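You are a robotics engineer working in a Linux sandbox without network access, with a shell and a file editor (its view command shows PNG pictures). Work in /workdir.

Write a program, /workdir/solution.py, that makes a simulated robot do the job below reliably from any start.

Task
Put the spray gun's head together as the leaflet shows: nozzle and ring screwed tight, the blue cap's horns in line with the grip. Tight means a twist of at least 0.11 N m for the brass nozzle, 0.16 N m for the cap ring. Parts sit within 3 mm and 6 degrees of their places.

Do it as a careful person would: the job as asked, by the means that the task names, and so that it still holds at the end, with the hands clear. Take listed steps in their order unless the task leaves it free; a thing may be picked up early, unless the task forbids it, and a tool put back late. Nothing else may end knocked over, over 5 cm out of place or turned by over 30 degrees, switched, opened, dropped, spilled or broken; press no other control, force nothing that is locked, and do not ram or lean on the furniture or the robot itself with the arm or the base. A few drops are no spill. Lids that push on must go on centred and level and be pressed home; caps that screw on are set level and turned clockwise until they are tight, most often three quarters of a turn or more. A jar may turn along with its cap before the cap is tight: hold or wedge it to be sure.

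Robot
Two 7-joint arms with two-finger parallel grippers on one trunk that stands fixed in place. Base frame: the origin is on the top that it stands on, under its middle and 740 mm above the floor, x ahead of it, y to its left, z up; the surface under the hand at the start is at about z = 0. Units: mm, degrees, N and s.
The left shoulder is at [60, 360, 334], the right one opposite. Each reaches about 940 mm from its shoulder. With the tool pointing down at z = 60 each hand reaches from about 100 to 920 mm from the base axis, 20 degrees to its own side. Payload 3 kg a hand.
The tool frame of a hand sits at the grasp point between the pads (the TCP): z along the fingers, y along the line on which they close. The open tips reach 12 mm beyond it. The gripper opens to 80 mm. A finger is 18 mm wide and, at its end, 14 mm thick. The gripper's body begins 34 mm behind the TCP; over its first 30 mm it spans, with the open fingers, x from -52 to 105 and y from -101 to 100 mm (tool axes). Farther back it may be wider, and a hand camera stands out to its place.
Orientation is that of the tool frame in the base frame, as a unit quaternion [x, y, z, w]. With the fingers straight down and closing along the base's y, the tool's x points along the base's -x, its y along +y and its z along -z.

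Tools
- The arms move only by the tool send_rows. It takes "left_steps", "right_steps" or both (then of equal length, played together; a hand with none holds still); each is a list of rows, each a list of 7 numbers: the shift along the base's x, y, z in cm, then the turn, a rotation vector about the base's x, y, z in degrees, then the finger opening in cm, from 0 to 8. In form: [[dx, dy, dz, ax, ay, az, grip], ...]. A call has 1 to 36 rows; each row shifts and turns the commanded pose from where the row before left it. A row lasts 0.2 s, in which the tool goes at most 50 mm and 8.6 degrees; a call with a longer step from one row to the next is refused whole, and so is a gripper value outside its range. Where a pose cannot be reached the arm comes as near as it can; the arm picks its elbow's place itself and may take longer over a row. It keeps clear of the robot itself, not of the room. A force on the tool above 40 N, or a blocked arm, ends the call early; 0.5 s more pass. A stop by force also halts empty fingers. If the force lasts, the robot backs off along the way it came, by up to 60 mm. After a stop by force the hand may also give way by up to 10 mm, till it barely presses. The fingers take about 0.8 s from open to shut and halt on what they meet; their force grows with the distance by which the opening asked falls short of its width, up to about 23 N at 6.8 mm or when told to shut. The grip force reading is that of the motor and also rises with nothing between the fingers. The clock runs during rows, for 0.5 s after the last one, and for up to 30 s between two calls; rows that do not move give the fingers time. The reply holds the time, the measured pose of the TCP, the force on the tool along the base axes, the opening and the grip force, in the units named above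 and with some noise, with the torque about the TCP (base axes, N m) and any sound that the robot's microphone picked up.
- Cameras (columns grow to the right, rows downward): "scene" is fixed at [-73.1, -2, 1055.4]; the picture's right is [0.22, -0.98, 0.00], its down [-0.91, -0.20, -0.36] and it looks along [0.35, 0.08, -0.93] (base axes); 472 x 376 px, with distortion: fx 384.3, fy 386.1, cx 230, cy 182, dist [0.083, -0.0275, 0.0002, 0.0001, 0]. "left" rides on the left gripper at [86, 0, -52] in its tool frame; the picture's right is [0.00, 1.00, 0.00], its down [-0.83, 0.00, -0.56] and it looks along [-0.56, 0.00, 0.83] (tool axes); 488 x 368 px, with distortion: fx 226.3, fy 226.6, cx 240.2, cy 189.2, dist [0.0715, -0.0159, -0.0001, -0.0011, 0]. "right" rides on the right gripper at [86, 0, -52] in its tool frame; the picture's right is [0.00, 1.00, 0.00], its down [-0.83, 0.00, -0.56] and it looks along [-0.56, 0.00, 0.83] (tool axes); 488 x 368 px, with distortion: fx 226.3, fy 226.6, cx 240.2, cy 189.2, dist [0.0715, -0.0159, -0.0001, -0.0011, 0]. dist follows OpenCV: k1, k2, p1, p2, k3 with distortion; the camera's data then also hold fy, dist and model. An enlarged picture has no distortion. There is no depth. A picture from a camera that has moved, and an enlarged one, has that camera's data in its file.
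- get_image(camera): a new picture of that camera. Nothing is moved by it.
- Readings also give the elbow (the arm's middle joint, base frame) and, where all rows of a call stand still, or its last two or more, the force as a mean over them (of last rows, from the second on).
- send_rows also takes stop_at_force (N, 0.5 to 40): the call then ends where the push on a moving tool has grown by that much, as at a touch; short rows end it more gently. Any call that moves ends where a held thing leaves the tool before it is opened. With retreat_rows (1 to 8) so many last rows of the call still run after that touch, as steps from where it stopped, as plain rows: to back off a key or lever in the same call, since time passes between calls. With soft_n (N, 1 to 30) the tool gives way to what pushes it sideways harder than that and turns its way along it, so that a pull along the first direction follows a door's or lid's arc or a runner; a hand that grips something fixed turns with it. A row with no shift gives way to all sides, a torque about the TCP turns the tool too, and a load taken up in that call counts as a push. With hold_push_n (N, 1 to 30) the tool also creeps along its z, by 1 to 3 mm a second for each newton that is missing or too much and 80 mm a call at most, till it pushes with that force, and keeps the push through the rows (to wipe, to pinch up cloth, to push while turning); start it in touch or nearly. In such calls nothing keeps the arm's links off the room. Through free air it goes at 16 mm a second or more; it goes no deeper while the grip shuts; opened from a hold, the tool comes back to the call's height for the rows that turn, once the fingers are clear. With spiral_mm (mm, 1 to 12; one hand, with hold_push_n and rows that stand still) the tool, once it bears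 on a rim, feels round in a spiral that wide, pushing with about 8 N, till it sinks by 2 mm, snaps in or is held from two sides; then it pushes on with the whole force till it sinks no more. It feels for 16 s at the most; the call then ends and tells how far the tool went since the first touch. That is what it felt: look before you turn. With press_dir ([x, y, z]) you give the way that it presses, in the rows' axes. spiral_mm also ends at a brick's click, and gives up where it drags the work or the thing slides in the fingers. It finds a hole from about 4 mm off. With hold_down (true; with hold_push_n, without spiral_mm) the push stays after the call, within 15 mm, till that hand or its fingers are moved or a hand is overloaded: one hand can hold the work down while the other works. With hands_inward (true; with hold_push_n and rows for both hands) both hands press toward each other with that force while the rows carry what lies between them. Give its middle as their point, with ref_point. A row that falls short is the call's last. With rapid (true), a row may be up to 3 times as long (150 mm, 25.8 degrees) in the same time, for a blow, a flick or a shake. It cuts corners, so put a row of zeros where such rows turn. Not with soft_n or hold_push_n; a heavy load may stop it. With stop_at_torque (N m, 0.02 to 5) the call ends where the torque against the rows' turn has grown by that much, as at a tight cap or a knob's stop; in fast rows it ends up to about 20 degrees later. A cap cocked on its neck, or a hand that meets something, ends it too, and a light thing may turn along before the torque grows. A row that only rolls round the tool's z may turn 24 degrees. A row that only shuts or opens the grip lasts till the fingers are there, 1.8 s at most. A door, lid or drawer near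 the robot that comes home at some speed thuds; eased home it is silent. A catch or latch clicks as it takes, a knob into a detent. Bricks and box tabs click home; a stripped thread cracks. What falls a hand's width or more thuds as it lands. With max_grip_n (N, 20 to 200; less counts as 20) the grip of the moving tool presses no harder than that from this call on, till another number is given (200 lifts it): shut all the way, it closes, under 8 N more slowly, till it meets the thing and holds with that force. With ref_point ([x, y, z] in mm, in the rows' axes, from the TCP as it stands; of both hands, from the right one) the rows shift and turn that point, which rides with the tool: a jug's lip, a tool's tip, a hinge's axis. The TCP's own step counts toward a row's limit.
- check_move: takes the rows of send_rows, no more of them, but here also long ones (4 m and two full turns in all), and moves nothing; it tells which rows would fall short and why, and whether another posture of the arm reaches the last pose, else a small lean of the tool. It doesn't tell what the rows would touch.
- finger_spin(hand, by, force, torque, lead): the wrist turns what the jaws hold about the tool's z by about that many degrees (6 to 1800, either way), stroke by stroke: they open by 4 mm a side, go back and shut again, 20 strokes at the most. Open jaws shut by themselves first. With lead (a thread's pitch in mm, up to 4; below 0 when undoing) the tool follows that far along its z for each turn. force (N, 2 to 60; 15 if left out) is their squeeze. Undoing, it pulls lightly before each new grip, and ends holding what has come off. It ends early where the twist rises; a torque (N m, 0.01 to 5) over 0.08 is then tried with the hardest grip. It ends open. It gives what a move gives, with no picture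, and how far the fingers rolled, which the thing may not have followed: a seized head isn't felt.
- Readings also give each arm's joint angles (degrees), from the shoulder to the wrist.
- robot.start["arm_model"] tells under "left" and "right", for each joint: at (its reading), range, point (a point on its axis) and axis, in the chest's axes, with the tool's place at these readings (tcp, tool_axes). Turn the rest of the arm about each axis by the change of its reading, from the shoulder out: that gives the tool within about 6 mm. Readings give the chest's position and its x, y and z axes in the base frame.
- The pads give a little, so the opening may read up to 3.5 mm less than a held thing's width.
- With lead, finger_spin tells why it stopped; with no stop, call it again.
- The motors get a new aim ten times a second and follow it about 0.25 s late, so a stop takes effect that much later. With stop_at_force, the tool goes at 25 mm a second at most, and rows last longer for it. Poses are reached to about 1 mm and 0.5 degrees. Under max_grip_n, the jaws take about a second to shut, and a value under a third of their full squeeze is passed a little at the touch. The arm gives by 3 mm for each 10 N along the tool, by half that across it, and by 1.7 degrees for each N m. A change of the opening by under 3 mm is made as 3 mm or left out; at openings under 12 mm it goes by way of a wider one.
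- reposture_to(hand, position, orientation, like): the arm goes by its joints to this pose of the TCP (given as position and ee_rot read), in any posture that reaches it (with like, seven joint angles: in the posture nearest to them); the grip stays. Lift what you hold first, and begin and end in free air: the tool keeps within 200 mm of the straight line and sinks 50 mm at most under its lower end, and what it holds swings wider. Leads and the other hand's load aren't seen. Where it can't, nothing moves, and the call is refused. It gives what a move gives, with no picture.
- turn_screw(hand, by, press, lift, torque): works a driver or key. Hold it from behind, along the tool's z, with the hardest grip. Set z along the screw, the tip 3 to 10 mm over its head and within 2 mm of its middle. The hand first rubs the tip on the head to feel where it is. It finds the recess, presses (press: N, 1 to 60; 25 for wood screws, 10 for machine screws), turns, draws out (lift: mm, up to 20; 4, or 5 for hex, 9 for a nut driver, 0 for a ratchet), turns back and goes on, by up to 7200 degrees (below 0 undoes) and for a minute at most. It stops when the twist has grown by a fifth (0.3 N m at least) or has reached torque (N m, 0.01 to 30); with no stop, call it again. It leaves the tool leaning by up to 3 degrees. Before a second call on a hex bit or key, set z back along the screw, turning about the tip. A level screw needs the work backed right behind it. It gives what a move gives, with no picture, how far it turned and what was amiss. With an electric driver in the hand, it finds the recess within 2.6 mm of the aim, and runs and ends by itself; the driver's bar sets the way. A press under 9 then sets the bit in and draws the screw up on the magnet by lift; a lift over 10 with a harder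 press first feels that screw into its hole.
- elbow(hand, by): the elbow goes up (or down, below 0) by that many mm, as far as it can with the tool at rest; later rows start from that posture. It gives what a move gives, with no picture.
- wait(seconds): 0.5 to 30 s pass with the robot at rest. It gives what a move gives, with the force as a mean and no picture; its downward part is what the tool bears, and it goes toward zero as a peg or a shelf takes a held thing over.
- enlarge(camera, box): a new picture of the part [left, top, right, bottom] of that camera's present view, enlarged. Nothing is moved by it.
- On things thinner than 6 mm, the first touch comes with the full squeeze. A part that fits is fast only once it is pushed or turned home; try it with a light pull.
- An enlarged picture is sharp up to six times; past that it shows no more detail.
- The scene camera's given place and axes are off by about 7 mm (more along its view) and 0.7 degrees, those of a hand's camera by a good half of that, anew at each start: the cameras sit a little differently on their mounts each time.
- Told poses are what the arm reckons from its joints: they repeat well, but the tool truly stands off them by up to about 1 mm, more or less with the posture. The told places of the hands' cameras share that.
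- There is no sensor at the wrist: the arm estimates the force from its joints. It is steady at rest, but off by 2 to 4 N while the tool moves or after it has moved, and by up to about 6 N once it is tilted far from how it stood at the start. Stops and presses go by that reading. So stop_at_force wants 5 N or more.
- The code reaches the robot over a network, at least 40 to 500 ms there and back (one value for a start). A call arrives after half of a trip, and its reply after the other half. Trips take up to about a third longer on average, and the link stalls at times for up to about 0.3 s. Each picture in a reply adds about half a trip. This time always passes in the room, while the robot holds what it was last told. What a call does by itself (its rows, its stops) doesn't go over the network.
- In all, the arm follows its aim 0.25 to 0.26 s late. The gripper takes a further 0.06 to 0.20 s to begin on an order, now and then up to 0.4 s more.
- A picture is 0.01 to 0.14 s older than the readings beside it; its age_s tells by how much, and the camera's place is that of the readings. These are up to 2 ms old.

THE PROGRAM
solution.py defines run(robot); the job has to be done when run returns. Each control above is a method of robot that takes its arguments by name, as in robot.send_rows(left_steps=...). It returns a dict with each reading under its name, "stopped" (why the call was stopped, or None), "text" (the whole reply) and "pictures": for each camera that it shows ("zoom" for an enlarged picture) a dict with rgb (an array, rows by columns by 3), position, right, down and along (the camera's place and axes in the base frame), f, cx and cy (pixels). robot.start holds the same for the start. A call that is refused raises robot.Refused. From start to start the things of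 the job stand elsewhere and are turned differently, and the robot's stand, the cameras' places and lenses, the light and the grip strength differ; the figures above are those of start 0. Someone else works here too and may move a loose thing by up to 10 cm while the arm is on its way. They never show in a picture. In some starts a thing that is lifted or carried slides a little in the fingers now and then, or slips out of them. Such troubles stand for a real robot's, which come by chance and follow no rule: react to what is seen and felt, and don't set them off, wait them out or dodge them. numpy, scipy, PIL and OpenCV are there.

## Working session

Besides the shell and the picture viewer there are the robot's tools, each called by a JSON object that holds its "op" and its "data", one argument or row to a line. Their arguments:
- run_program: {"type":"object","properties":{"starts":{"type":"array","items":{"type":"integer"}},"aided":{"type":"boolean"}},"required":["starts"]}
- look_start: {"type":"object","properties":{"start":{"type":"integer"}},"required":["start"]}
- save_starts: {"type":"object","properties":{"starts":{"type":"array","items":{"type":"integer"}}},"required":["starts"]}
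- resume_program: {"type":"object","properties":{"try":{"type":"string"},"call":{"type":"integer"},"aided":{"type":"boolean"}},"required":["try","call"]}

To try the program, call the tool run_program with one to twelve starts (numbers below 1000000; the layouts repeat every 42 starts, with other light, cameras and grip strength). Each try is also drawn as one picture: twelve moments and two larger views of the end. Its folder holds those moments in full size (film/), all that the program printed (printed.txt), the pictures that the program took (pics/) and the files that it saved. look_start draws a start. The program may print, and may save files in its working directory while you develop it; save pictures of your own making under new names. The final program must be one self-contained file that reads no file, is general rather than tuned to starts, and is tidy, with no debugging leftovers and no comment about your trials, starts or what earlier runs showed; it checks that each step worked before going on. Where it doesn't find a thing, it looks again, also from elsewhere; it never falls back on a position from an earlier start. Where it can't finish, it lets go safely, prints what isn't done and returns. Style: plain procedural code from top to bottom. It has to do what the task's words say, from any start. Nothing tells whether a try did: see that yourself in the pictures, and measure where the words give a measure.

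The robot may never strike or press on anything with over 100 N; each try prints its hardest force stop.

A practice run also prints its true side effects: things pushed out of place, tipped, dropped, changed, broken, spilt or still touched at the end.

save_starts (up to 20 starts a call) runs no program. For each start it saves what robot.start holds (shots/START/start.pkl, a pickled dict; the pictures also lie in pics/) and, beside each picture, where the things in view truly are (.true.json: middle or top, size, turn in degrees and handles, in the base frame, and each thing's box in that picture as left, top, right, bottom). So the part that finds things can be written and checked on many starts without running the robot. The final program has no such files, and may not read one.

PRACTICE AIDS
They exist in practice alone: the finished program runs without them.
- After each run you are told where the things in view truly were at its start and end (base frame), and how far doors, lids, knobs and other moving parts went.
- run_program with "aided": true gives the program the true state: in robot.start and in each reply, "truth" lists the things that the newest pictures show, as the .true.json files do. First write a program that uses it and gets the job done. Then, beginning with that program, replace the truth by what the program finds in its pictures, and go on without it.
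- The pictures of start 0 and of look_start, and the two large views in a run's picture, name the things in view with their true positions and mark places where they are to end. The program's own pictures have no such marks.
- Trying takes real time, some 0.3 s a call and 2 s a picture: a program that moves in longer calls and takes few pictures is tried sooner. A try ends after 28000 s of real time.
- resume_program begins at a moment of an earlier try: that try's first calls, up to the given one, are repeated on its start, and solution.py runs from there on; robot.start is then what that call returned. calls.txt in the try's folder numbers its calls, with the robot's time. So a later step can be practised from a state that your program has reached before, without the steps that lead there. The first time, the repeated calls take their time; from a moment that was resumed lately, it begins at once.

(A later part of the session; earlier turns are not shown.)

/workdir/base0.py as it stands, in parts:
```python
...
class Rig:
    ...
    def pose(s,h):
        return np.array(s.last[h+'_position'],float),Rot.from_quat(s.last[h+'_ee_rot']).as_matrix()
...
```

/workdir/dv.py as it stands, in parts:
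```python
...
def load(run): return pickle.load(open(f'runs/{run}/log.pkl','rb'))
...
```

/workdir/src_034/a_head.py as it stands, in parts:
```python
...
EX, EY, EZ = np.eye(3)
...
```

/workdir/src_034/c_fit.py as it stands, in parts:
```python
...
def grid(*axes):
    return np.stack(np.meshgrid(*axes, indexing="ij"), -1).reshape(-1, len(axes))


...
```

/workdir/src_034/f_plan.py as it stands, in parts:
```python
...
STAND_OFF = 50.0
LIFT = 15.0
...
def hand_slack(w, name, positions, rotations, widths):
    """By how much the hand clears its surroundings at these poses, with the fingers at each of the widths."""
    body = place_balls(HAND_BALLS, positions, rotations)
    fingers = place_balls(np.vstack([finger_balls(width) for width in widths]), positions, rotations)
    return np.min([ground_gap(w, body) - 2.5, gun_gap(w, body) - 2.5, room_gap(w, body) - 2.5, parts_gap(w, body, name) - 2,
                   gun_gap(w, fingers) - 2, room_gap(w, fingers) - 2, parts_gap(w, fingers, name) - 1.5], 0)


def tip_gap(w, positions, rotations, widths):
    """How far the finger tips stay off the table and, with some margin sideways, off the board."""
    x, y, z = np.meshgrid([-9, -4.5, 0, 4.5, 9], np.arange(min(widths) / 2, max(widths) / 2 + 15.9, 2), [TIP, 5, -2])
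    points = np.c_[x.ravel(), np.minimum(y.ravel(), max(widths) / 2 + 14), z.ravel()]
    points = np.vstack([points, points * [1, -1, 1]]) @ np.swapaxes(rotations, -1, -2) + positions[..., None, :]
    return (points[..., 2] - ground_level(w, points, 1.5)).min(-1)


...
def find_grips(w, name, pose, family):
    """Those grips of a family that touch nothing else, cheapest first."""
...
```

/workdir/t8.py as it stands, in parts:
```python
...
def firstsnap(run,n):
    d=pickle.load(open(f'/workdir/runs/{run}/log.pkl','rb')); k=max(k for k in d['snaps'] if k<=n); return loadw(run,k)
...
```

```bash
cd /workdir && grep -n -E "finger|TRUTH|on gun" runs/034_start9/dbg.txt | cut -c1-600 | sed -n 1,40p
```

```text
40:   on gun seal [-0.2 -0.1  0.2] [-0.2 -0.3 -0. ] 0.58 0.04
101:   on gun nozzle [ 0.1  0.1 11.7] [ 0.1 -0.2  0. ] 0.69 0.87
104:  [86] 222.3 finger l {'by': 1800, 'force': 15, 'torque': 0.13, 'lead': 1.0} p[309.7, -4.9, 171.4] F[-1.9, -0.8, 1.8] T[0.14, -0.15, -0.01] w29.9/0.0 q[36, -2, 20, 148, 3, 33, -84] the twist at the wrist rose to the torque asked for ['fingers rolled: 1072.0', 'strokes: 8', 'stopped: the twist at the wrist rose to the torque asked for']
108:   on gun nozzle [-0.  -0.   8.9] [-0.2  0.   0. ] 0.78 0.87
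109:     TRUTH nozzle seal [310.0, -5.0, 153.0] yaw -76.0 tilt 0 [149.0, 158.0]
110:     TRUTH brass nozzle [310.0, -5.0, 170.0] yaw 127.0 tilt 0 [158.0, 182.0]
114:  [92] 237.9 finger l {'by': 90, 'force': 15, 'torque': 0.18, 'lead': 1.0} p[308.9, -3.8, 172.2] F[-2.7, -0.1, 2.3] T[0.12, -0.36, -0.06] w30.7/0.1 q[38, -2, 18, 148, 2, 34, -174]  ['fingers rolled: 90.0', 'strokes: 2']
118:   on gun nozzle [-0.  0.  9.] [ 0.2  0.1 -0. ] 0.83 0.86
119:     TRUTH nozzle seal [310.0, -5.0, 153.0] yaw -76.0 tilt 0 [149.0, 158.0]
120:     TRUTH brass nozzle [310.0, -5.0, 170.0] yaw 124.0 tilt 0 [158.0, 182.0]
123:  [98] 272.6 finger l {'by': 90, 'force': 15, 'torque': 0.18, 'lead': 1.0} p[309.9, -5.0, 172.5] F[-0.4, 1.6, 0.6] T[-0.21, -0.1, -0.01] w30.5/0.1 q[36, -2, 20, 148, 2, 34, -144]  ['fingers rolled: 90.0', 'strokes: 3']
127:   on gun nozzle [-0.1  0.   8.9] [0.1 0.2 0. ] 0.74 0.86
128:     TRUTH nozzle seal [310.0, -5.0, 153.0] yaw -76.0 tilt 0 [149.0, 158.0]
129:     TRUTH brass nozzle [310.0, -5.0, 170.0] yaw 121.0 tilt 0 [158.0, 182.0]
132:  [104] 300.2 finger l {'by': 90, 'force': 15, 'torque': 0.18, 'lead': 1.0} p[309.6, -5.0, 172.0] F[-2.0, 0.1, -0.3] T[-0.06, -0.32, -0.06] w29.6/0.0 q[36, -2, 20, 148, 2, 34, -180]  ['fingers rolled: 90.0', 'strokes: 3']
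136:   on gun nozzle [-0.  0.  9.] [ 0.2  0.  -0. ] 0.87 0.86
137:     TRUTH nozzle seal [310.0, -5.0, 153.0] yaw -77.0 tilt 0 [149.0, 158.0]
138:     TRUTH brass nozzle [310.0, -5.0, 170.0] yaw 120.0 tilt 0 [158.0, 182.0]
177:   on gun baffle [-0.6 -0.2 -0.1] [-0.   0.1 -0. ] 0.75 0.62
208:   on gun cap [-0.8 -0.4  8.6] [-0.1  0.   1.6] 0.79 0.86
247:   on gun ring [-0.  -0.1 -1. ] [-0.1  0.2 -0. ] 0.78 0.31
250:  [187] 550.2 finger r {'by': 1800, 'force': 15, 'torque': 0.19, 'lead': 1.5} p[310.2, -5.3, 165.7] F[-0.7, -0.8, 1.3] T[0.17, -0.06, -0.08] w66.5/0.0 q[39, -2, 16, 150, 1, 32, 94]  ['fingers rolled: 1090.0', 'strokes: 7']
254:   on gun ring [ 0.1 -0.  -5.7] [-0.2 -0.2 -0. ] 0.69 0.32
255:     TRUTH cap ring [310.0, -5.0, 154.0] yaw -150.0 tilt 0 [143.0, 164.0]
258:  [193] 578.2 finger r {'by': 1800, 'force': 15, 'torque': 0.19, 'lead': 1.5} p[310.0, -5.4, 164.9] F[-1.7, 0.1, 0.4] T[0.06, -0.14, -0.03] w64.6/0.1 q[40, -2, 14, 150, 1, 32, -79] the twist at the wrist rose to the torque asked for ['fingers rolled: 2.0', 'strokes: 2', 'stopped: the twist at the wrist rose to the torque asked for']
262:   on gun ring [-0.1  0.1 -5.4] [-0.2  0.2  0. ] 0.77 0.38
263:     TRUTH cap ring [310.0, -5.0, 154.0] yaw -156.0 tilt 0 [143.0, 164.0]
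267:  [199] 598.5 finger r {'by': 90, 'force': 15, 'torque': 0.27, 'lead': 1.5} p[310.0, -5.1, 164.1] F[-2.0, -0.3, 1.3] T[0.16, -0.2, -0.03] w64.6/0.0 q[40, -2, 15, 150, 1, 32, -72] the twist at the wrist rose to the torque asked for ['fingers rolled: 2.0', 'strokes: 2', 'stopped: the twist at the wrist rose to the torque asked for']
271:   on gun ring [ 0.  -0.1 -5.3] [-0.2  0.3 -0. ] 0.78 0.34
272:     TRUTH cap ring [310.0, -5.0, 154.0] yaw -163.0 tilt 0 [143.0, 164.0]
275:   on gun cap [-0.2 -0.5  9. ] [ -0.1   0.3 177.8] 0.65 0.72
```

```bash
cd /workdir && grep -n -E "finger |TRUTH" runs/034_start25/dbg.txt | cut -c1-700 | sed -n 1,40p; grep -h "finger " runs/034_start20/dbg.txt | cut -c1-700
```

```text
123:  [107] 257.3 finger l {'by': 1800, 'force': 15, 'torque': 0.13, 'lead': 1.0} p[310.3, -5.5, 170.3] F[-0.8, -0.8, 1.9] T[-0.15, 0.01, -0.02] w29.4/0.0 q[37, -2, 19, 149, 1, 32, -185]  ['fingers rolled: 1130.0', 'strokes: 7']
128:     TRUTH nozzle seal [310.0, -5.0, 153.0] yaw -85.0 tilt 0 [149.0, 158.0]
129:     TRUTH brass nozzle [310.0, -5.0, 170.0] yaw -132.0 tilt 0 [158.0, 182.0]
132:  [113] 283.5 finger l {'by': 1800, 'force': 15, 'torque': 0.13, 'lead': 1.0} p[310.1, -4.8, 172.6] F[-0.2, -1.1, 0.7] T[-0.02, -0.03, -0.07] w29.4/0.0 q[32, -2, 24, 148, 2, 33, -18] the twist at the wrist rose to the torque asked for ['fingers rolled: 2.0', 'strokes: 2', 'stopped: the twist at the wrist rose to the torque asked for']
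137:     TRUTH nozzle seal [310.0, -5.0, 153.0] yaw -86.0 tilt 0 [149.0, 158.0]
138:     TRUTH brass nozzle [310.0, -5.0, 170.0] yaw -144.0 tilt 0 [158.0, 182.0]
142:  [119] 306.4 finger l {'by': 90, 'force': 15, 'torque': 0.18, 'lead': 1.0} p[309.3, -6.2, 171.3] F[-1.1, -0.5, 1.3] T[-0.07, -0.12, -0.06] w30.1/0.0 q[33, -2, 22, 148, 2, 33, -111]  ['fingers rolled: 90.0', 'strokes: 3']
147:     TRUTH nozzle seal [310.0, -5.0, 153.0] yaw -86.0 tilt 0 [149.0, 158.0]
148:     TRUTH brass nozzle [310.0, -5.0, 170.0] yaw -149.0 tilt 0 [158.0, 182.0]
151:  [125] 326.9 finger l {'by': 90, 'force': 15, 'torque': 0.18, 'lead': 1.0} p[310.5, -5.5, 172.5] F[-1.9, -1.5, 0.0] T[0.05, -0.25, -0.07] w30.7/0.0 q[34, -2, 22, 148, 2, 34, -141]  ['fingers rolled: 90.0', 'strokes: 2']
156:     TRUTH nozzle seal [310.0, -5.0, 153.0] yaw -86.0 tilt 0 [149.0, 158.0]
157:     TRUTH brass nozzle [310.0, -5.0, 170.0] yaw -150.0 tilt 0 [158.0, 182.0]
160:  [131] 347.4 finger l {'by': 90, 'force': 15, 'torque': 0.18, 'lead': 1.0} p[311.0, -5.1, 171.6] F[-0.9, -0.3, 0.0] T[-0.1, -0.16, -0.09] w30.4/0.1 q[34, -2, 21, 148, 2, 33, -171]  ['fingers rolled: 90.0', 'strokes: 2']
165:     TRUTH nozzle seal [310.0, -5.0, 153.0] yaw -87.0 tilt 0 [149.0, 158.0]
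166:     TRUTH brass nozzle [310.0, -5.0, 170.0] yaw -150.0 tilt 0 [158.0, 182.0]
  [118] 293.0 finger l {'by': 1800, 'force': 15, 'torque': 0.13, 'lead': 1.0} p[309.8, -5.1, 170.9] F[0.6, 0.6, 0.0] T[-0.06, 0.17, 0.16] w29.3/0.0 q[36, -2, 20, 148, 1, 34, -125] the twist at the wrist rose to the torque asked for ['fingers rolled: 1083.0', 'strokes: 8', 'stopped: the twist at the wrist rose to the torque asked for']
  [124] 311.3 finger l {'by': 90, 'force': 15, 'torque': 0.18, 'lead': 1.0} p[311.0, -5.0, 172.8] F[1.0, 0.3, -0.3] T[0.0, 0.32, 0.19] w29.3/0.1 q[36, -2, 20, 148, 1, 34, -132] the twist at the wrist rose to the torque asked for ['fingers rolled: 2.0', 'strokes: 2', 'stopped: the twist at the wrist rose to the torque asked for']
  [194] 509.4 finger l {'by': 1800, 'force': 15, 'torque': 0.19, 'lead': 1.5} p[309.5, -5.7, 163.2] F[0.6, 0.6, 0.6] T[-0.08, 0.2, 0.08] w66.4/0.0 q[34, -1, 21, 148, 0, 32, -78] the twist at the wrist rose to the torque asked for ['fingers rolled: 1046.0', 'strokes: 8', 'stopped: the twist at the wrist rose to the torque asked for']
  [200] 530.8 finger l {'by': 90, 'force': 15, 'torque': 0.27, 'lead': 1.5} p[310.5, -4.7, 164.7] F[0.7, 1.4, -0.7] T[-0.19, 0.18, 0.1] w67.6/0.0 q[34, -1, 21, 148, 0, 32, -101] the twist at the wrist rose to the torque asked for ['fingers rolled: 16.0', 'strokes: 2', 'stopped: the twist at the wrist rose to the torque asked for']
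```

```bash
cd /workdir && sed -n '/HORN/,$p' runs/034_start25/dbg.txt | cut -c1-220 | sed -n 1,50p; head -60 runs/034_start25/dbg.txt | cut -c1-200; cat t9.py t13.py lib.py t8.py
```

```text
HORN 1.3504149108965748
SNAP 203 498.2
The ring: no hand gets at it. Beginning again.
  [204] 511.6 send_r l {'stop_at_force': 20} p[309.3, -6.1, 238.0] F[-1.4, -1.6, 0.0] T[0.06, -0.25, -0.02] w36.3/0.0 q[53, -10, 2, 145, 1, 45, -179]  
SNAP 204 511.6
  [205] 512.9 send_r l  p[309.2, -6.0, 238.3] F[-1.0, -1.6, -0.4] T[0.05, -0.2, 0.01] w55.2/0.1 q[53, -10, 2, 145, 1, 45, -179]  
  [206] 514.0 send_r l  p[309.5, -6.2, 216.4] F[-0.7, -1.6, 1.5] T[0.04, -0.15, 0.06] w55.2/0.0 q[53, -8, 3, 146, 0, 41, -178]  
   head [309.   -6.  148.6] [-0.1  0.2 -0.4] 0.77
   on gun ring [ 0.1 -0.  -7. ] [ 0.   0.1 -0. ] 0.15 0.02
  [208] 518.7 repost l  p[309.4, -5.9, 245.4] F[-0.1, -0.6, -0.5] T[-0.16, -0.13, -0.03] w55.2/0.0 q[53, -11, 3, 145, 0, 46, -124] dq2  
  [209] 520.0 send_r l  p[308.9, -6.2, 215.4] F[-0.7, -1.4, 0.7] T[-0.02, -0.14, 0.03] w55.2/0.1 q[53, -8, 3, 147, 1, 41, -125]  
   head [308.8  -6.9 148.8] [-0.2 -1.   0.2] 0.74
   on gun ring [-0.1  0.1 -6.8] [0.  0.1 0. ] 0.12 0.03
  [211] 527.1 repost l  p[419.0, -34.7, 350.2] F[-0.4, -2.4, 0.8] T[0.04, 0.05, -0.1] w55.2/0.1 q[38, 12, 2, 100, 19, 94, 37] dq1  
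   recognise ring [419.8 -57.   20.2] 6 [69. 99. 64.]
The ring: no hand gets at it. Beginning again.
SNAP 213 527.1
  [214] 540.1 repost l  p[420.1, -34.6, 351.3] F[-0.2, -2.4, 0.2] T[0.04, 0.11, -0.12] w55.2/0.1 q[38, 12, 2, 99, 19, 94, 37] dq1  
   recognise ring [419.7 -56.8  20.4] 5 [70. 99. 65.]
The ring: no hand gets at it. Beginning again.
SNAP 216 540.1
  [217] 553.1 repost l  p[420.0, -34.7, 351.1] F[-0.1, -2.5, 0.2] T[0.03, 0.14, -0.11] w55.2/0.2 q[38, 12, 2, 99, 19, 94, 37] dq1  
   recognise ring [419.7 -56.8  20.5] 5 [69. 99. 65.]
The ring: no hand gets at it. Beginning again.
SNAP 219 553.1
  [220] 565.5 repost l  p[420.0, -34.7, 351.1] F[-0.2, -2.3, 0.1] T[0.03, 0.13, -0.09] w55.2/0.1 q[38, 12, 2, 99, 19, 94, 37] dq1  
   recognise ring [419.4 -56.9  19.7] 2 [69. 99. 65.]
The ring: no hand gets at it. Beginning again.
SNAP 222 565.5
  [223] 578.4 repost l  p[420.0, -34.7, 351.1] F[-0.1, -2.4, 0.1] T[0.05, 0.14, -0.09] w55.2/0.1 q[38, 12, 2, 99, 19, 94, 37] dq1  
   recognise ring [419.5 -56.8  20.6] 4 [70. 99. 65.]
The ring: no hand gets at it. Beginning again.
SNAP 225 578.4
  [226] 592.3 repost l  p[420.0, -34.7, 351.1] F[-0.2, -2.5, 0.0] T[0.05, 0.14, -0.1] w55.2/0.0 q[38, 12, 2, 99, 19, 94, 37] dq1  
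   recognise ring [419.7 -56.7  20.7] 6 [69. 99. 65.]
The ring: no hand gets at it. Beginning again.
SNAP 228 592.3
  [229] 607.2 repost l  p[420.0, -34.7, 351.1] F[0.0, -2.3, 0.1] T[0.02, 0.16, -0.09] w55.2/0.1 q[38, 12, 2, 99, 19, 94, 37] dq1  
   recognise ring [419.2 -56.8  20.6] 2 [69. 99. 65.]
The ring: no hand gets at it. Beginning again.
SNAP 231 607.2
  [232] 621.2 repost l  p[420.0, -34.7, 351.1] F[-0.1, -2.3, 0.2] T[0.02, 0.11, -0.1] w55.2/0.0 q[38, 12, 2, 99, 19, 94, 37] dq1  
   recognise ring [419.7 -56.7  20.7] 6 [70. 99. 65.]
The ring: no hand gets at it. Beginning again.
SNAP 234 621.2
  [235] 636.1 repost l  p[420.0, -34.7, 351.1] F[0.0, -2.2, 0.2] T[0.03, 0.13, -0.08] w55.2/0.0 q[38, 12, 2, 99, 19, 94, 37] dq1  
   recognise ring [419.6 -56.8  20.7] 5 [69. 99. 65.]
The ring: no hand gets at it. Beginning again.
SNAP 237 636.1
  [238] 652.0 repost l  p[420.0, -34.7, 351.1] F[-0.1, -2.0, 0.4] T[0.02, 0.1, -0.08] w55.2/0.1 q[38, 12, 2, 99, 19, 94, 37] dq1  
  [1] 1.6 wait r {'seconds': 1} p[502.4, -187.7, 329.7] F[0.0, 0.0, 0.0] T[0.0, 0.0, -0.01] w80.0/0.1 q[15, -12, 6, 133, 2, 60, 20]  
  [8] 5.9 repost l  p[501.8, 475.7, 454.4] F[0.1, 0.0, 0.7] T[0.03, -0.11, 0.02] w80.0/0.0 q[-16, -19, 2, 121, 0, 78, -14] dq1  
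  [9] 7.7 repost l  p[299.4, 560.6, 457.1] F[0.3, -0.6, 0.4] T[0.07, -0.03, 0.01] w80.0/0.0 q[-41, -45, 1, 140, 0, 85, -40] dq1  
  [10] 9.7 repost r  p[334.8, -2.9, 448.7] F[3.1, 2.1, 1.4] T[-0.38, 0.01, 0.0] w80.0/0.1 q[39, -6, 3, 108, 22, 102, 42] dq3  
   recognise seal [213.4 142.5  18.4] 37 [57. 60. 98.]
   recognise nozzle [210.6 -83.6  18.4] 90 [ 61.  78. 100.]
   recognise baffle [205.8 266.6  10.5] 26 [85. 82. 99.]
   recognise cap [ 331.4 -175.9   27. ] 0 [ 76.  85. 100.]
   recognise ring [414.1 -55.1  20.1] 0 [75. 98. 80.]
SNAP 18 9.7
  [19] 24.1 repost r  p[433.8, -313.3, 462.9] F[-0.1, 1.5, -0.7] T[-0.32, -0.26, -0.03] w80.0/0.0 q[0, -25, 1, 124, 11, 94, 1] dq0  
  [20] 26.2 repost r  p[298.9, -561.1, 456.9] F[2.2, 0.4, -1.1] T[-0.23, 0.07, -0.14] w80.0/0.2 q[-41, -45, 0, 140, 0, 85, -40] dq1  
  [21] 27.5 send_r l  p[299.6, 560.5, 457.5] F[-0.6, -0.8, 1.0] T[-0.09, -0.1, -0.04] w32.5/0.0 q[-41, -45, 0, 140, 0, 85, -40]  
  [22] 30.4 repost l  p[403.9, 311.4, 285.6] F[0.3, -1.7, 1.3] T[0.1, 0.09, -0.18] w32.5/0.0 q[8, -22, 2, 147, -4, 72, -6] dq0  
  [23] 32.7 repost l  p[220.7, 113.4, 119.5] F[1.5, -1.5, 1.8] T[-0.13, 0.13, -0.05] w32.5/0.0 q[52, 0, 9, 153, -8, 58, 28] dq5  
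  [24] 33.8 repost l  p[220.9, 114.1, 69.1] F[0.4, -1.2, 1.6] T[-0.23, 0.1, -0.01] w32.5/0.1 q[56, 10, 4, 153, -10, 50, 30] dq1  
   recognise seal [215.5 142.3  15.9] 1 [73. 60. 99.]
   board [ 1.7 -0. ] [0.3]
  [26] 38.1 repost l  p[221.6, 113.9, 119.1] F[0.2, -2.2, 0.1] T[0.04, 0.14, -0.24] w32.5/0.1 q[55, 0, 5, 154, -8, 58, 28] dq0  
  [27] 40.4 repost l  p[404.7, 312.7, 285.9] F[-0.5, -1.4, 0.3] T[0.14, -0.08, -0.14] w32.5/0.1 q[8, -22, 2, 147, -4, 72, -6] dq0  
  [28] 42.6 repost l  p[299.1, 561.2, 457.9] F[-0.1, -1.3, 0.0] T[0.0, -0.06, 0.02] w32.5/0.0 q[-41, -45, 0, 140, 0, 85, -40] dq1  
  [29] 44.0 send_r r  p[299.7, -560.9, 457.3] F[1.3, 0.1, 0.6] T[-0.03, -0.11, 0.03] w32.9/0.1 q[-40, -45, 0, 140, 0, 85, -40]  
  [30] 47.3 repost r  p[450.8, -337.6, 470.4] F[-1.0, -1.3, -1.0] T[0.0, -0.29, 0.01] w32.9/0.0 q[-16, -32, 21, 129, -6, 81, -60] dq1  
  [31] 49.7 repost r  p[379.6, -3.5, 458.4] F[-1.1, 0.0, -2.1] T[-0.23, -0.43, 0.09] w32.9/0.1 q[9, -20, 42, 118, -12, 77, -80] dq2  
  [32] 52.7 repost r  p[215.4, 142.2, 74.1] F[0.9, 1.2, 0.1] T[-0.16, -0.04, -0.19] w32.9/0.1 q[37, 28, 33, 130, -31, 30, -100] dq1  
   recognise seal [217.4 142.7  14.7] 1 [85. 42. 97.]
   board [ 0.2 -0. ] [0.1]
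GRIP seal right True seating_grips [217.4 142.7  22.7] [-0. -0. -1.] [ 0.3 -1.   0. ] [ 0.  -0.  12.5] 0.7
  [34] 55.3 send_r r  p[217.4, 142.4, 72.9] F[-1.3, 1.5, -1.3] T[-0.19, -0.34, 0.11] w32.9/0.0 q[37, 28, 33, 130, -31, 30, -101]  
  [35] 58.0 send_r r {'stop_at_force': 12} p[217.1, 142.8, 23.7] F[-1.0, 0.0, -1.3] T[-0.09, -0.22, -0.16] w32.9/0.1 q[42, 35, 27, 128, -38, 25, -96]  
  [36] 59.1 send_r r  p[217.3, 142.8, 23.3] F[0.2, 0.0, -0.9] T[-0.19, -0.13, -0.15] w18.0/27.2 q[42, 35, 27, 128, -38, 25, -96]  
  [37] 60.8 send_r r  p[217.8, 142.7, 88.2] F[-0.9, -0.7, -1.0] T[-0.19, -0.31, -0.12] w18.0/26.9 q[35, 26, 35, 130, -30, 31, -101]  
   held seal [ 0.1 -0.  13.1] | [ 0.1  0.1 14. ] ax[ 0.2 -0.1] y-135 0.73 | [-0.3  0.1 14.3] ax[ 0.4 -0.1] y-135 0.73
  [39] 63.6 repost r  p[287.8, 62.6, 260.3] F[-1.0, 0.8, -1.9] T[-0.31, -0.3, -0.14] w18.0/27.5 q[37, -5, 26, 135, -5, 52, -120] dq5  
  [40] 65.1 repost r  p[307.5, -5.1, 228.8] F[0.9, 0.0, -1.3] T[-0.14, 0.09, 0.09] w18.0/26.6 q[53, -11, 2, 148, 0, 43, -120] dq0  
   held seal [ 0.1 -0.  13.1] | [ 0.2  0.1 14.1] ax[ 0.4 -0.2] y-135 0.62 | [-0.5  0.2 14.5] ax[ 0.8 -0.3] y-135 0.62
   head [309.8  -6.2 148.6] [ 2.4 -1.3 -0.4] 0.77
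  [42] 67.3 send_r r  p[309.4, -5.9, 193.9] F[-0.2, 0.4, -0.1] T[-0.06, -0.3, -0.02] w18.0/27.0 q[53, -6, 2, 149, 0, 37, -121]  
   held seal [ 0.1 -0.  13.1] | [ 0.2  0.1 14. ] ax[ 0.1 -0.1] y-135 0.68 | [-0.2  0.1 14.3] ax[ 0.4 -0.1] y-135 0.68
   head [309.6  -6.3 148.3] [-0.2 -0.1 -0.3] 0.83
  [44] 69.0 send_r r  p[309.4, -5.9, 194.0] F[-0.3, 0.3, 0.0] T[-0.04, -0.3, -0.02] w18.0/27.4 q[53, -6, 2, 149, 0, 37, -121]  
  [45] 71.3 send_r r {'stop_at_force': 6} p[310.5, -5.7, 172.5] F[0.3, 2.0, -2.3] T[-0.32, -0.2, -0.02] w18.0/26.8 q[53, -3, 2, 150, 0, 33, -120] stopped in row 8 (right hand): the force on the tool c
  [46] 72.5 wait r {'seconds': 0.5} p[310.3, -5.8, 172.8] F[3.1, 5.1, -2.8] T[-0.33, -0.18, 0.03] w18.0/27.5 q[53, -3, 2, 150, 0, 33, -120]  
LEVEL seal [ 1.   0.5 10.4]
  [47] 87.2 send_r r {'hold_push_n': 5, 'spiral_mm': 2} p[311.5, -5.3, 163.2] F[-0.7, 0.5, 1.4] T[-0.18, -0.19, -0.02] w18.0/27.5 q[52, -2, 3, 150, 0, 32, -120] stopped in row 4 (right hand): it sank 
  [48] 88.4 wait r {'seconds': 0.5} p[311.5, -5.2, 163.2] F[-0.3, 0.8, -0.1] T[-0.16, -0.2, -0.02] w18.0/27.0 q[52, -2, 3, 150, 0, 32, -120]  
LEVEL seal [2.1 1.  0.8]
  [49] 89.7 send_r r  p[311.5, -5.2, 163.2] F[0.6, 1.1, -0.4] T[-0.15, -0.22, -0.01] w28.8/0.1 q[52, -2, 3, 150, 0, 32, -120]  
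SNAP 49 89.7
  [50] 91.0 send_r r  p[310.8, -5.7, 197.4] F[0.7, 0.9, -1.4] T[-0.26, -0.15, -0.17] w28.8/0.0 q[52, -7, 3, 149, 0, 38, -120]  
   head [309.5  -6.7 148.3] [-0.1 -0.3 -0. ] 0.8
   on gun seal [ 0.2  0.2 -0.4] [ 0.1  0.1 -0. ] 0.67 0.18
SNAP 51 91.0
  [52] 98.4 repost r  p[458.3, -309.0, 336.1] F[-0.1, 1.9, -0.9] T[-0.35, -0.24, -0.04] w28.8/0.1 q[7, -26, 1, 144, 0, 61, -80] dq1  
  [53] 100.8 repost r  p[299.4, -560.6, 457.2] F[2.6, 0.2, -1.9] T[-0.35, 0.05, -0.09] w28.8/0.1 q[-40, -45, 0, 140, 0, 85, -40] dq0  
  [54] 103.7 repost l  p[448.0, 391.9, 382.4] F[-0.3, -0.3, 1.8] T[-0.07, 0.08, -0.07] w32.5/0.1 q[1, -29, -1, 140, -10, 72, 3] dq0  
  [55] 105.9 repost l  p[432.1, 115.1, 288.3] F[-0.8, -0.7, 0.8] T[-0.05, -0.13, -0.04] w32.5/0.1 q[40, -13, -1, 140, -20, 58, 45] dq3  
  [56] 108.0 repost l  p[196.4, -92.2, 179.6] F[-0.8, 0.6, 0.3] T[-0.15, -0.21, -0.12] w32.5/0.1 q[85, 4, -7, 139, -31, 45, 88] dq1  
  [57] 109.4 repost l  p[196.1, -92.7, 73.4] F[-0.8, -0.6, 0.9] T[-0.09, -0.23, -0.14] w32.5/0.0 q[84, 19, -8, 138, -39, 32, 97] dq1  
   recognise nozzle [214.1 -84.4  18.5] 89 [78. 82. 99.]
from t8 import *
def state(run,name,k=-1):
    d=pickle.load(open(f'runs/{run}/log.pkl','rb'))
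    w=loadw(run,sorted(d['snaps'])[k]); w.failures=[]
    for a in w.arms.values(): a.blocked=[]
    w.parts=next(l['parts'] for l in d['log'] if l['parts'] and len(l['parts'])>=4 and name in l['parts'])
    return w
if __name__=='__main__':
  for run,name in (('028_start21','seal'),('028_start18','nozzle'),('028_start18','cap'),('028_start24','nozzle'),('028_start41','nozzle'),('028_start7','cap'),('028_start19','ring')):
    w=state(run,name); t=time.time()
    opts=plan_pick(w,name,w.parts[name]); print('==',run,name,len(opts),'%.1fs'%(time.time()-t),w.fitters)
    for o in opts[:4]: print('  ',o.hand,o.grip.family.__name__,'%.1f %.1f'%(o.cost,o.grip.cost),'z',o.pose[1][:,2],'y',o.pose[1][:,1],'w%.1f'%o.grip.width,o.joints.round(),'axis in tool',o.pose[1].T@w.parts[name][1][:,2])
from t9 import *
cases=[(state('028_start21','seal'),'seal'),(firstsnap('029_start4',227),'ring'),(firstsnap('029_start41',187),'ring'),(state('028_start18','nozzle'),'nozzle'),(state('028_start18','cap'),'cap'),(state('028_start7','cap'),'cap')]
for w,name in cases:
    w.failures=[]
    if name not in w.parts: print('no',name); continue
    t=time.time(); opts=plan_pick(w,name,w.parts[name]); print('==',name,middle_of(name,w.parts[name]),len(opts),'%.1fs'%(time.time()-t),w.fitters)
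    for o in opts[:4]: print('  ',o.hand,o.grip.family.__name__,'%.1f %.1f'%(o.cost,o.grip.cost),'z',o.pose[1][:,2],'y',o.pose[1][:,1],'w%.1f'%o.grip.width,o.joints.round(),'axis in tool',o.pose[1].T@w.parts[name][1][:,2])
import pickle,time,glob,os
for f in sorted(glob.glob('/workdir/src/[a-y]_*.py')): exec(compile(open(f).read(),f,'exec'))
np.set_printoptions(suppress=True,linewidth=200,precision=2)
from dv import sheet
def told_pose(pic): return np.array(pic['position'],float),Rotation.from_matrix(np.array([pic['right'],pic['down'],pic['along']]).T).as_matrix()
def draw(view,items,s=1,camera=None):
    im=cv2.resize(view.rgb,None,fx=s,fy=s,interpolation=cv2.INTER_CUBIC)
    v=SimpleNamespace(**{**vars(view),'pose':camera or view.pose})
    for shape,pose in items:
        _,px,n=visible_edges(v,shape,pose,0.8)
        for p in (px+.5)*s-.5: cv2.circle(im,tuple(np.int32(p*16)),int(14),(0,255,0),-1,cv2.LINE_AA,4)
    return im
def loadlog(run):
    d=pickle.load(open(sorted(glob.glob(f'/workdir/runs/{run}*'),key=len)[0]+'/log.pkl','rb')); return d['start'],d['log']
def logview(l,mount=None):
    told=told_pose(l['pic']); h=l['camera']
    if h not in HANDS or l['told_mount'] is None: return make_view(l['pic'],told)
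    tool=compose(told,inverse(l['told_mount'][h]))
    return make_view(l['pic'],compose(tool,mount or l['mount'][h]),tool,l['state'][h+'_width'])
def resid(items,reach=0.7):
    """per rim: LSQ (dr,dz); per wall: dr"""
    rows={}
    for view,cam,shape,pose in items:
        slopes(view); v=SimpleNamespace(**{**vars(view),'pose':cam})
        P,px,n=visible_edges(v,shape,pose,0.5); sc=v.focal/np.linalg.norm(pose[0]-cam[0])
        off,q=match_edges(v,px,n,reach*sc)
        r=np.hypot(P[:,0],P[:,1]); er=P*[1,1,0]/r[:,None]
        J=lambda d:np.sum((project(v,pose[0]+(P+0.01*d)@pose[1].T)-px)*n,1)/0.01
        Jr,Jz=J(er),J(EZ)
        for i in range(len(P)):
            k=[j for j,(a,b) in enumerate(shape.rims) if abs(a-r[i])<1e-3 and abs(b-P[i,2])<1e-3]
            if k: key=('rim',*shape.rims[k[0]].round(2).tolist())
            else:
                key=('other',)
                for (r0,z0),(r1,z1) in zip(shape.outline,shape.outline[1:]):
                    if z0<P[i,2]<z1 and abs(r0+(r1-r0)*(P[i,2]-z0)/(z1-z0)-r[i])<1e-2: key=('wall',float(r0),float(z0),float(z1),'lo' if P[i,2]<(z0+z1)/2 else 'hi')
            rows.setdefault(key,[]).append((Jr[i]/sc,Jz[i]/sc,off[i]/sc,q[i]))
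    for k,a in sorted(rows.items(),key=str):
        a=np.array(a); A=a[:,:2]*([1,1] if k[0]=='rim' else [1,0]); wq=a[:,3].copy()
        for _ in range(8):
            x=np.linalg.solve((A.T*wq)@A+0.3*np.eye(2),(A.T*wq)@a[:,2]); wq=a[:,3]/(1+((a[:,2]-A@x)/.12)**2)
        print('  ',k,'dr,dz',x,'n',len(a),'q %.2f'%a[:,3].mean(),'inl %.2f'%wq.mean())
def loadw(run,n):
    d=pickle.load(open(sorted(glob.glob(f'/workdir/runs/{run}*'),key=len)[0]+'/log.pkl','rb'))
    w=SimpleNamespace(robot=None,**pickle.loads(d['snaps'][n]))
    for p in w.lens.values(): p['rgb']=np.zeros(p['size'],np.uint8)
    if not hasattr(w,'reading'): w.reading=[l for l in d['log'] if l['n']<=n][-1]['state']
    return w
from lib import *
import lib,sys
def firstsnap(run,n):
    d=pickle.load(open(f'/workdir/runs/{run}/log.pkl','rb')); k=max(k for k in d['snaps'] if k<=n); return loadw(run,k)
if __name__=='__main__':
  for run,n,name in (('028_start18',49,'nozzle'),('028_start24',65,'nozzle'),('028_start41',57,'nozzle'),('028_start21',10,'seal')):
    w=firstsnap(run,n-1)
    if name not in w.parts: w=firstsnap(run,n-25)
    pose=w.parts[name]; print('==',run,middle_of(name,pose),'axis',pose[1][:,2],'rel gun',local(middle_of(name,pose),w.gun),'beside',beside_board(w,middle_of(name,pose)).round(1))
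    for seating in (True,False):
        st=[]
        for tool,origins,rotation,costs,width in grip_families(name,pose,seating):
            positions=pose[0]-origins@tool.T; widths=(width-1,width+8)
            gap=tip_gap(w,positions,tool,widths); cost=np.where(gap>1,costs,np.inf); k=cost.argmin()
            if not np.isfinite(cost[k]): st.append((99,gap.max(),0,0,0,0,0,0,0,width)); continue
            way = positions[k] + np.array([0 * EZ, -tool[:, 2] * STAND_OFF / 2, -tool[:, 2] * STAND_OFF, EZ * 25, EZ * STAND_OFF]); R=np.tile(tool,(5,1,1))
            body=place_balls(HAND_BALLS,way,R); f=place_balls(np.vstack([finger_balls(x) for x in widths]),way,R)
            st.append((cost[k],gap[k],ground_gap(w,body).min()-4,gun_gap(w,body).min()-6,room_gap(w,body).min()-6,parts_gap(w,body,name).min()-3,gun_gap(w,f).min()-3,room_gap(w,f).min()-4,parts_gap(w,f,name).min()-2,width))
        st=np.array(st); ok=st[st[:,0]<99] if len(st) else st
        print(seating,len(st),len(ok),'maxgap',st[:,1].max() if len(st) else None,'grips',len(find_grips(w,name,pose,seating)))
        if len(ok): print(ok[np.argsort(-ok[:,2:9].min(1))][:3].round(1))
```

View /workdir/runs/034_start25/film.png

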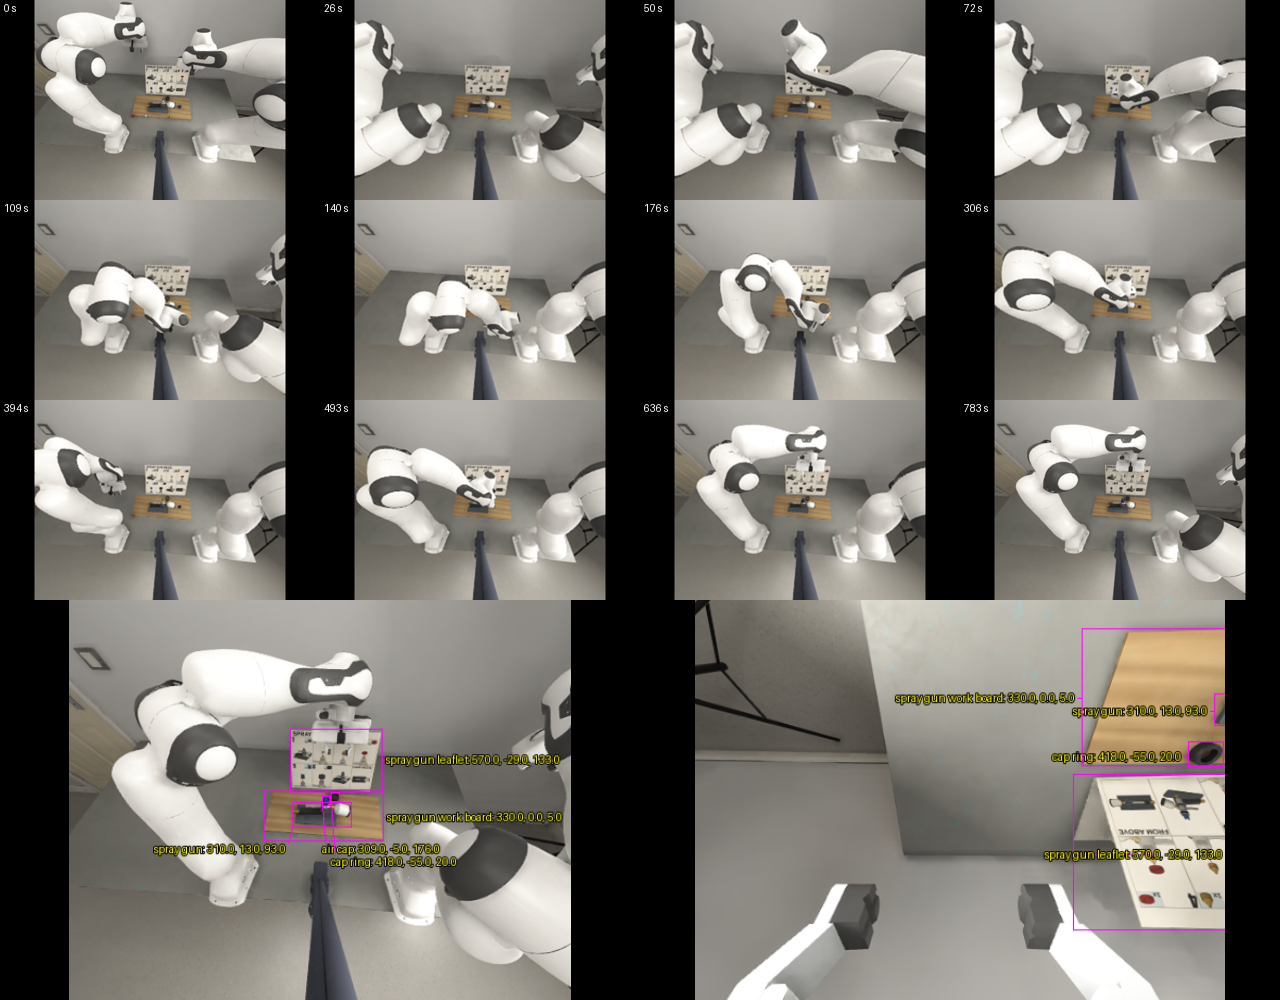

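```bash
cd /workdir && cat > t21.py <<'E'
from t9 import *
for r in sorted(glob.glob('runs/03[04]_*'))+sorted(glob.glob('runs/029_*')):
    d=pickle.load(open(r+'/log.pkl','rb'))
    l=d['log'][-1]
    tr=[t for e in d['log'] for t in (e['truth'] or []) if 'leaflet' in t['name']]
    print(r, None if l['leaflet'] is None else l['leaflet'][0], tr[0]['centre'] if tr else None)
E
python3 t21.py
```

```text
runs/030_start11 [437.49   9.64   0.  ] [536.0, 3.0, 133.0]
runs/030_start12 [482.65 -61.69   0.  ] [575.0, -58.0, 133.0]
runs/030_start13 [503.01 -52.76   0.  ] [602.0, 12.0, 133.0]
runs/030_start14 [ 480.51 -107.15    0.  ] [573.0, -110.0, 133.0]
runs/030_start15 [490.9  -49.37   0.  ] [588.0, -35.0, 133.0]
runs/030_start16 [520.03 158.8    0.  ] [617.0, 164.0, 133.0]
runs/030_start17 [433.35 -59.16   0.  ] [532.0, -53.0, 133.0]
runs/030_start21 [499.25 152.01   0.  ] [595.0, 161.0, 133.0]
runs/030_start4 [469.14  44.18   0.  ] [569.0, 40.0, 133.0]
runs/030_start5 [500.12 -41.94   0.  ] [598.0, 20.0, 133.0]
runs/030_start8 [468.18  44.7    0.  ] [567.0, 51.0, 133.0]
runs/030_start9 [479.34 -64.2    0.  ] [576.0, -69.0, 133.0]
runs/034_start20 [476.33  46.87   0.  ] [571.0, 50.0, 133.0]
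runs/034_start21 [498.59 152.2    0.  ] [595.0, 161.0, 133.0]
runs/034_start22 [508.84  -6.32   0.  ] [604.0, 4.0, 133.0]
runs/034_start23 [520.88  42.12   0.  ] [620.0, 41.0, 133.0]
runs/034_start25 [468.88 -35.61   0.  ] [570.0, -29.0, 133.0]
runs/034_start26 [448.15  12.32   0.  ] [546.0, 6.0, 133.0]
runs/034_start27 [482.48  58.56   0.  ] [580.0, 51.0, 133.0]
runs/034_start28 [485.83 -49.32   0.  ] [580.0, 23.0, 133.0]
runs/034_start29 [442.16  87.82   0.  ] [539.0, 95.0, 133.0]
runs/034_start32 [491.75  47.35   0.  ] [588.0, 39.0, 133.0]
runs/034_start34 [508.81  97.5    0.  ] [608.0, 95.0, 133.0]
runs/034_start9 [479.62 -64.38   0.  ] [576.0, -69.0, 133.0]
runs/029_start10 [507.81 -63.87   0.  ] [604.0, -65.0, 133.0]
runs/029_start18 [516.38 -51.15   0.  ] [610.0, -43.0, 133.0]
runs/029_start19 [ 503.21 -103.86    0.  ] [600.0, -98.0, 133.0]
runs/029_start21 [499.77 152.06   0.  ] [595.0, 161.0, 133.0]
runs/029_start24 [ 463.21 -351.34    0.  ] [561.0, -347.0, 133.0]
runs/029_start30 [506.83 -50.95   0.  ] [606.0, -51.0, 133.0]
runs/029_start31 [434.66 -20.2    0.  ] [531.0, -11.0, 133.0]
runs/029_start35 [510.49  22.16   0.  ] [607.0, 16.0, 133.0]
runs/029_start4 [470.74  44.42   0.  ] [569.0, 40.0, 133.0]
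runs/029_start41 [ 389.72 -133.2     0.  ] [486.0, -134.0, 133.0]
runs/029_start6 [404.7   -4.57   0.  ] [502.0, 2.0, 133.0]
runs/029_start7 [515.45 -53.05   0.  ] [613.0, -56.0, 133.0]
```

```bash
cd /workdir && cat > t22.py <<'E'
from t9 import *
w=firstsnap('034_start25',203); name='ring'; pose=w.parts[name]; print(pose[0],w.gun[0],w.leaflet)
for fam in (seating_grips,turning_grips,carrying_grips):
    t=time.time(); g=find_grips(w,name,pose,fam); print(fam.__name__,len(g),time.time()-t)
    res=[]
    for tool,origins,costs,width in fam(name,pose):
        positions=pose[0]-origins@tool.T; widths=(width-1,width+8)
        gap=tip_gap(w,positions,tool,widths); ok=(gap>1)&(costs<25)
        if not ok.any(): continue
        s=hand_slack(w,name,positions[ok],np.tile(tool,(ok.sum(),1,1)),widths)
        k=s.argmax(); way=positions[ok][k]+grid([0,LIFT],np.linspace(0,STAND_OFF,3))@[EZ,-tool[:,2]]
        res.append((s[k],hand_slack(w,name,way,tool,widths).min(),costs[ok][k],*tool[:,2],*tool[:,0],*origins[ok][k]))
    res=np.array(res); print(res[np.argsort(-res[:,0])][:8])
E
python3 t22.py; cat mc.py; tail -30 mc1.txt
```

```text
[418.5  -56.91  10.04] [309.14  -6.15 149.  ] (array([468.88, -35.61,   0.  ]), array([[ 0.89, -0.03,  0.45],
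       [ 0.03,  1.  ,  0.02],
       [-0.45,  0.  ,  0.89]]))
seating_grips 0 1.1985642910003662
[[ -0.49  -0.49   6.42   0.09  -0.05  -0.99   0.86  -0.5    0.1   -4.39   0.    25.18]
 [ -1.98  -1.98   8.06   0.1   -0.03  -0.99   0.96  -0.26   0.1    4.61   0.    24.68]
 [ -4.39  -4.39   5.03  -0.    -0.    -1.     0.87  -0.5   -0.     6.     0.    25.25]
 [ -5.04  -5.04   8.06   0.1    0.    -0.99   0.99   0.     0.1    4.61   0.    24.68]
 [ -7.89  -8.21   5.88   0.1    0.03  -0.99   0.96   0.26   0.1   -1.39   0.    25.18]
 [ -8.35  -8.35   5.03  -0.    -0.    -1.     0.71  -0.71  -0.    -6.     0.    25.25]
 [ -8.52 -10.11   5.01  -0.07   0.07  -0.99   0.7   -0.7   -0.1    4.39   0.    22.68]
 [ -9.16  -9.16   8.06  -0.1    0.03  -0.99  -0.96   0.26   0.1    4.61   0.    24.68]]
turning_grips 0 10.411664247512817
[[  4.88   4.88   3.52  -0.45  -0.    -0.89  -0.89  -0.     0.45 -13.52   0.    23.31]
 [  4.88   4.88   3.52  -0.44  -0.12  -0.89  -0.86  -0.23   0.45 -13.52   0.    23.31]
 [  4.37   4.37   3.52  -0.44   0.12  -0.89  -0.86   0.23   0.45 -13.52   0.    23.31]
 [  2.44   0.71   3.34   0.3   -0.08  -0.95   0.92  -0.25   0.31 -11.59   0.    12.6 ]
 [  2.29   2.29   3.14  -0.3    0.08  -0.95  -0.92   0.25   0.31  -4.09   0.    24.6 ]
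 [  1.69   1.69   3.07   0.15  -0.04  -0.99   0.95  -0.26   0.16   0.93   0.    25.09]
 [ -0.09  -0.64   3.19   0.16   0.    -0.99   0.99   0.     0.16   2.43   0.    25.09]
 [ -0.29  -0.29   3.6    0.14  -0.08  -0.99   0.86  -0.49   0.16  -9.57   0.    24.09]]
carrying_grips 0 3.862640619277954
[[  3.6    3.6   13.43  -0.42   0.11  -0.9   -0.87   0.23   0.44 -11.66  -0.    18.14]
 [  2.79   2.79  13.43  -0.44   0.    -0.9   -0.9    0.     0.44 -11.66  -0.    18.14]
 [  2.06   1.37  13.24   0.22  -0.06  -0.97   0.94  -0.25   0.22  -4.64   0.    18.86]
 [  1.76   1.76  13.43  -0.42  -0.11  -0.9   -0.87  -0.23   0.44 -11.66   0.    18.14]
 [ -1.07  -1.07  13.24   0.22  -0.    -0.97   0.97  -0.     0.22  -4.64   0.    18.86]
 [ -5.07  -5.86  13.43   0.19  -0.11  -0.97   0.84  -0.49   0.22  -9.64   0.    17.66]
 [ -5.46  -5.46  13.43  -0.22   0.06  -0.97  -0.94   0.25   0.22   5.36  -0.    18.86]
 [ -6.05  -6.05  13.43   0.     0.    -1.     0.87  -0.5    0.     7.5    0.    19.1 ]]
from t9 import *
import sys
rng=np.random.default_rng(int(sys.argv[1]))
runs=[d.split('/')[-1] for d in glob.glob('runs/029_*')]
W={}
for r in runs:
    try: W[r]=state(r,'ring',0)
    except Exception as e: print('skip',r,e)
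for it in range(int(sys.argv[2])):
    r=rng.choice(sorted(W)); w=SimpleNamespace(**vars(W[r])); w.parts=dict(w.parts)
    name=rng.choice(sorted(w.parts)); k=ORDER.index(name)
    w.parts={n:p for n,p in w.parts.items() if ORDER.index(n)>=k}
    w.stack_top,w.stack_radius=[(27,6),(27,9.3),(33,9.6),(33,16.5),(45,16.5)][k]
    p,R=w.parts[name]; a=rng.uniform(0,360); d=rng.uniform(50,100)
    R=turn(EZ*rng.uniform(-30,30))@R
    if 6<tilt_of((p,R))<60: R=swing(R[:,2],EZ)@R
    p=p+turn(EZ*a)@EX*d
    hull=p+SHAPES[name].hull@R.T
    g=ground_level(w,hull,0)
    if np.ptp(g)>0 or g.max()>10: continue
    p=p+EZ*(g.max()-hull[:,2].min()); hull=p+SHAPES[name].hull@R.T
    b=np.c_[hull,np.zeros(len(hull))]
    if min(gun_gap(w,b),room_gap(w,b),parts_gap(w,b,name),min(solids_distance(hull,foot_solids(x)).min() for x in w.arms.values()))<8: continue
    w.parts[name]=(p,R); t=time.time()
    o=plan_pick(w,name,(p,R)); m=middle_of(name,(p,R))
    print(r,name,m.round(),'gun',local(m,w.gun)[:2].round(),'leaf',local(m,w.leaflet)[0].round(),'foot',round(min(np.linalg.norm((m-x.foot)[:2]) for x in w.arms.values())),'->',(o[0].grip.family.__name__,round(o[0].cost),len(o)) if o else 'NONE','%.0fs'%(time.time()-t),flush=True)
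029_start31 seal [204. 180.  14.] gun [-56. 186.] leaf -195.0 foot 230 -> ('seating_grips', 6, 142) 1s
029_start7 cap [ 363. -360.   15.] gun [  53. -355.] leaf -131.0 foot 303 -> ('turning_grips', 16, 150) 2s
029_start30 cap [ 247. -138.   27.] gun [ -63. -133.] leaf -242.0 foot 290 -> ('turning_grips', 15, 78) 9s
029_start10 ring [ 356. -214.   20.] gun [  47. -208.] leaf -143.0 foot 331 -> ('seating_grips', 5, 318) 1s
029_start10 nozzle [ 266. -158.   19.] gun [ -43. -153.] leaf -223.0 foot 289 -> ('turning_grips', 25, 5) 4s
029_start4 nozzle [ 247. -108.   19.] gun [ -63. -203.] leaf -202.0 foot 314 -> ('turning_grips', 16, 281) 4s
029_start18 cap [414.  86.  24.] gun [104.  92.] leaf -95.0 foot 448 -> ('turning_grips', 16, 212) 2s
029_start7 seal [161. 234.   5.] gun [-148.  239.] leaf -328.0 foot 161 -> ('turning_grips', 14, 363) 8s
029_start30 cap [ 285. -189.   27.] gun [ -25. -184.] leaf -208.0 foot 283 -> ('seating_grips', 5, 56) 2s
029_start4 cap [351. -67.  27.] gun [  41. -163.] leaf -115.0 foot 413 -> ('seating_grips', 8, 9) 2s
029_start6 baffle [245. 184.  14.] gun [ 34. 190.] leaf -147.0 foot 255 -> ('seating_grips', 4, 132) 1s
029_start4 baffle [158.  40.   5.] gun [-152.  -56.] leaf -280.0 foot 335 -> ('seating_grips', 7, 252) 1s
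029_start35 baffle [413.  56.  13.] gun [103.  60.] leaf -94.0 foot 466 -> ('seating_grips', 5, 87) 1s
029_start31 baffle [111. 145.   5.] gun [-149.  151.] leaf -276.0 foot 221 -> ('seating_grips', 6, 117) 1s
029_start6 baffle [141. 309.   5.] gun [-70. 314.] leaf -234.0 foot 96 -> NONE 13s
029_start7 nozzle [ 234. -172.   19.] gun [ -75. -167.] leaf -254.0 foot 256 -> ('turning_grips', 16, 67) 4s
029_start4 nozzle [168. -89.  10.] gun [-142. -184.] leaf -269.0 foot 292 -> ('turning_grips', 15, 298) 3s
029_start30 seal [233. 191.  14.] gun [-77. 196.] leaf -254.0 foot 242 -> ('seating_grips', 4, 153) 1s
029_start18 baffle [278. 214.  14.] gun [-32. 219.] leaf -206.0 foot 263 -> ('seating_grips', 3, 159) 1s
029_start30 ring [ 294. -223.   20.] gun [ -16. -218.] leaf -196.0 foot 271 -> ('seating_grips', 5, 113) 1s
029_start35 seal [ 51. 123.   5.] gun [-258.  129.] leaf -414.0 foot 237 -> ('seating_grips', 9, 7) 1s
029_start30 seal [166. 294.   5.] gun [-144.  300.] leaf -311.0 foot 125 -> ('turning_grips', 24, 91) 8s
029_start4 nozzle [ 189. -191.   10.] gun [-120. -286.] leaf -246.0 foot 213 -> ('turning_grips', 14, 177) 3s
029_start24 seal [ 133. -282.    5.] gun [-125.   74.] leaf -294.0 foot 107 -> ('turning_grips', 51, 6) 15s
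029_start41 baffle [280. 164.  14.] gun [ 69. 170.] leaf -111.0 foot 294 -> ('seating_grips', 2, 192) 1s
029_start7 ring [478. 123.  11.] gun [168. 128.] leaf -45.0 foot 480 -> ('seating_grips', 2, 132) 1s
029_start10 ring [ 252. -225.   20.] gun [ -58. -220.] leaf -236.0 foot 235 -> ('seating_grips', 5, 143) 1s
029_start4 baffle [161. 132.   4.] gun [-148.   36.] leaf -281.0 foot 250 -> ('seating_grips', 5, 161) 1s
029_start4 seal [223. 187.  14.] gun [-87.  92.] leaf -233.0 foot 238 -> ('seating_grips', 4, 31) 1s
029_start19 seal [161. -29.   5.] gun [-150.   27.] leaf -303.0 foot 346 -> ('seating_grips', 8, 290) 1s
```

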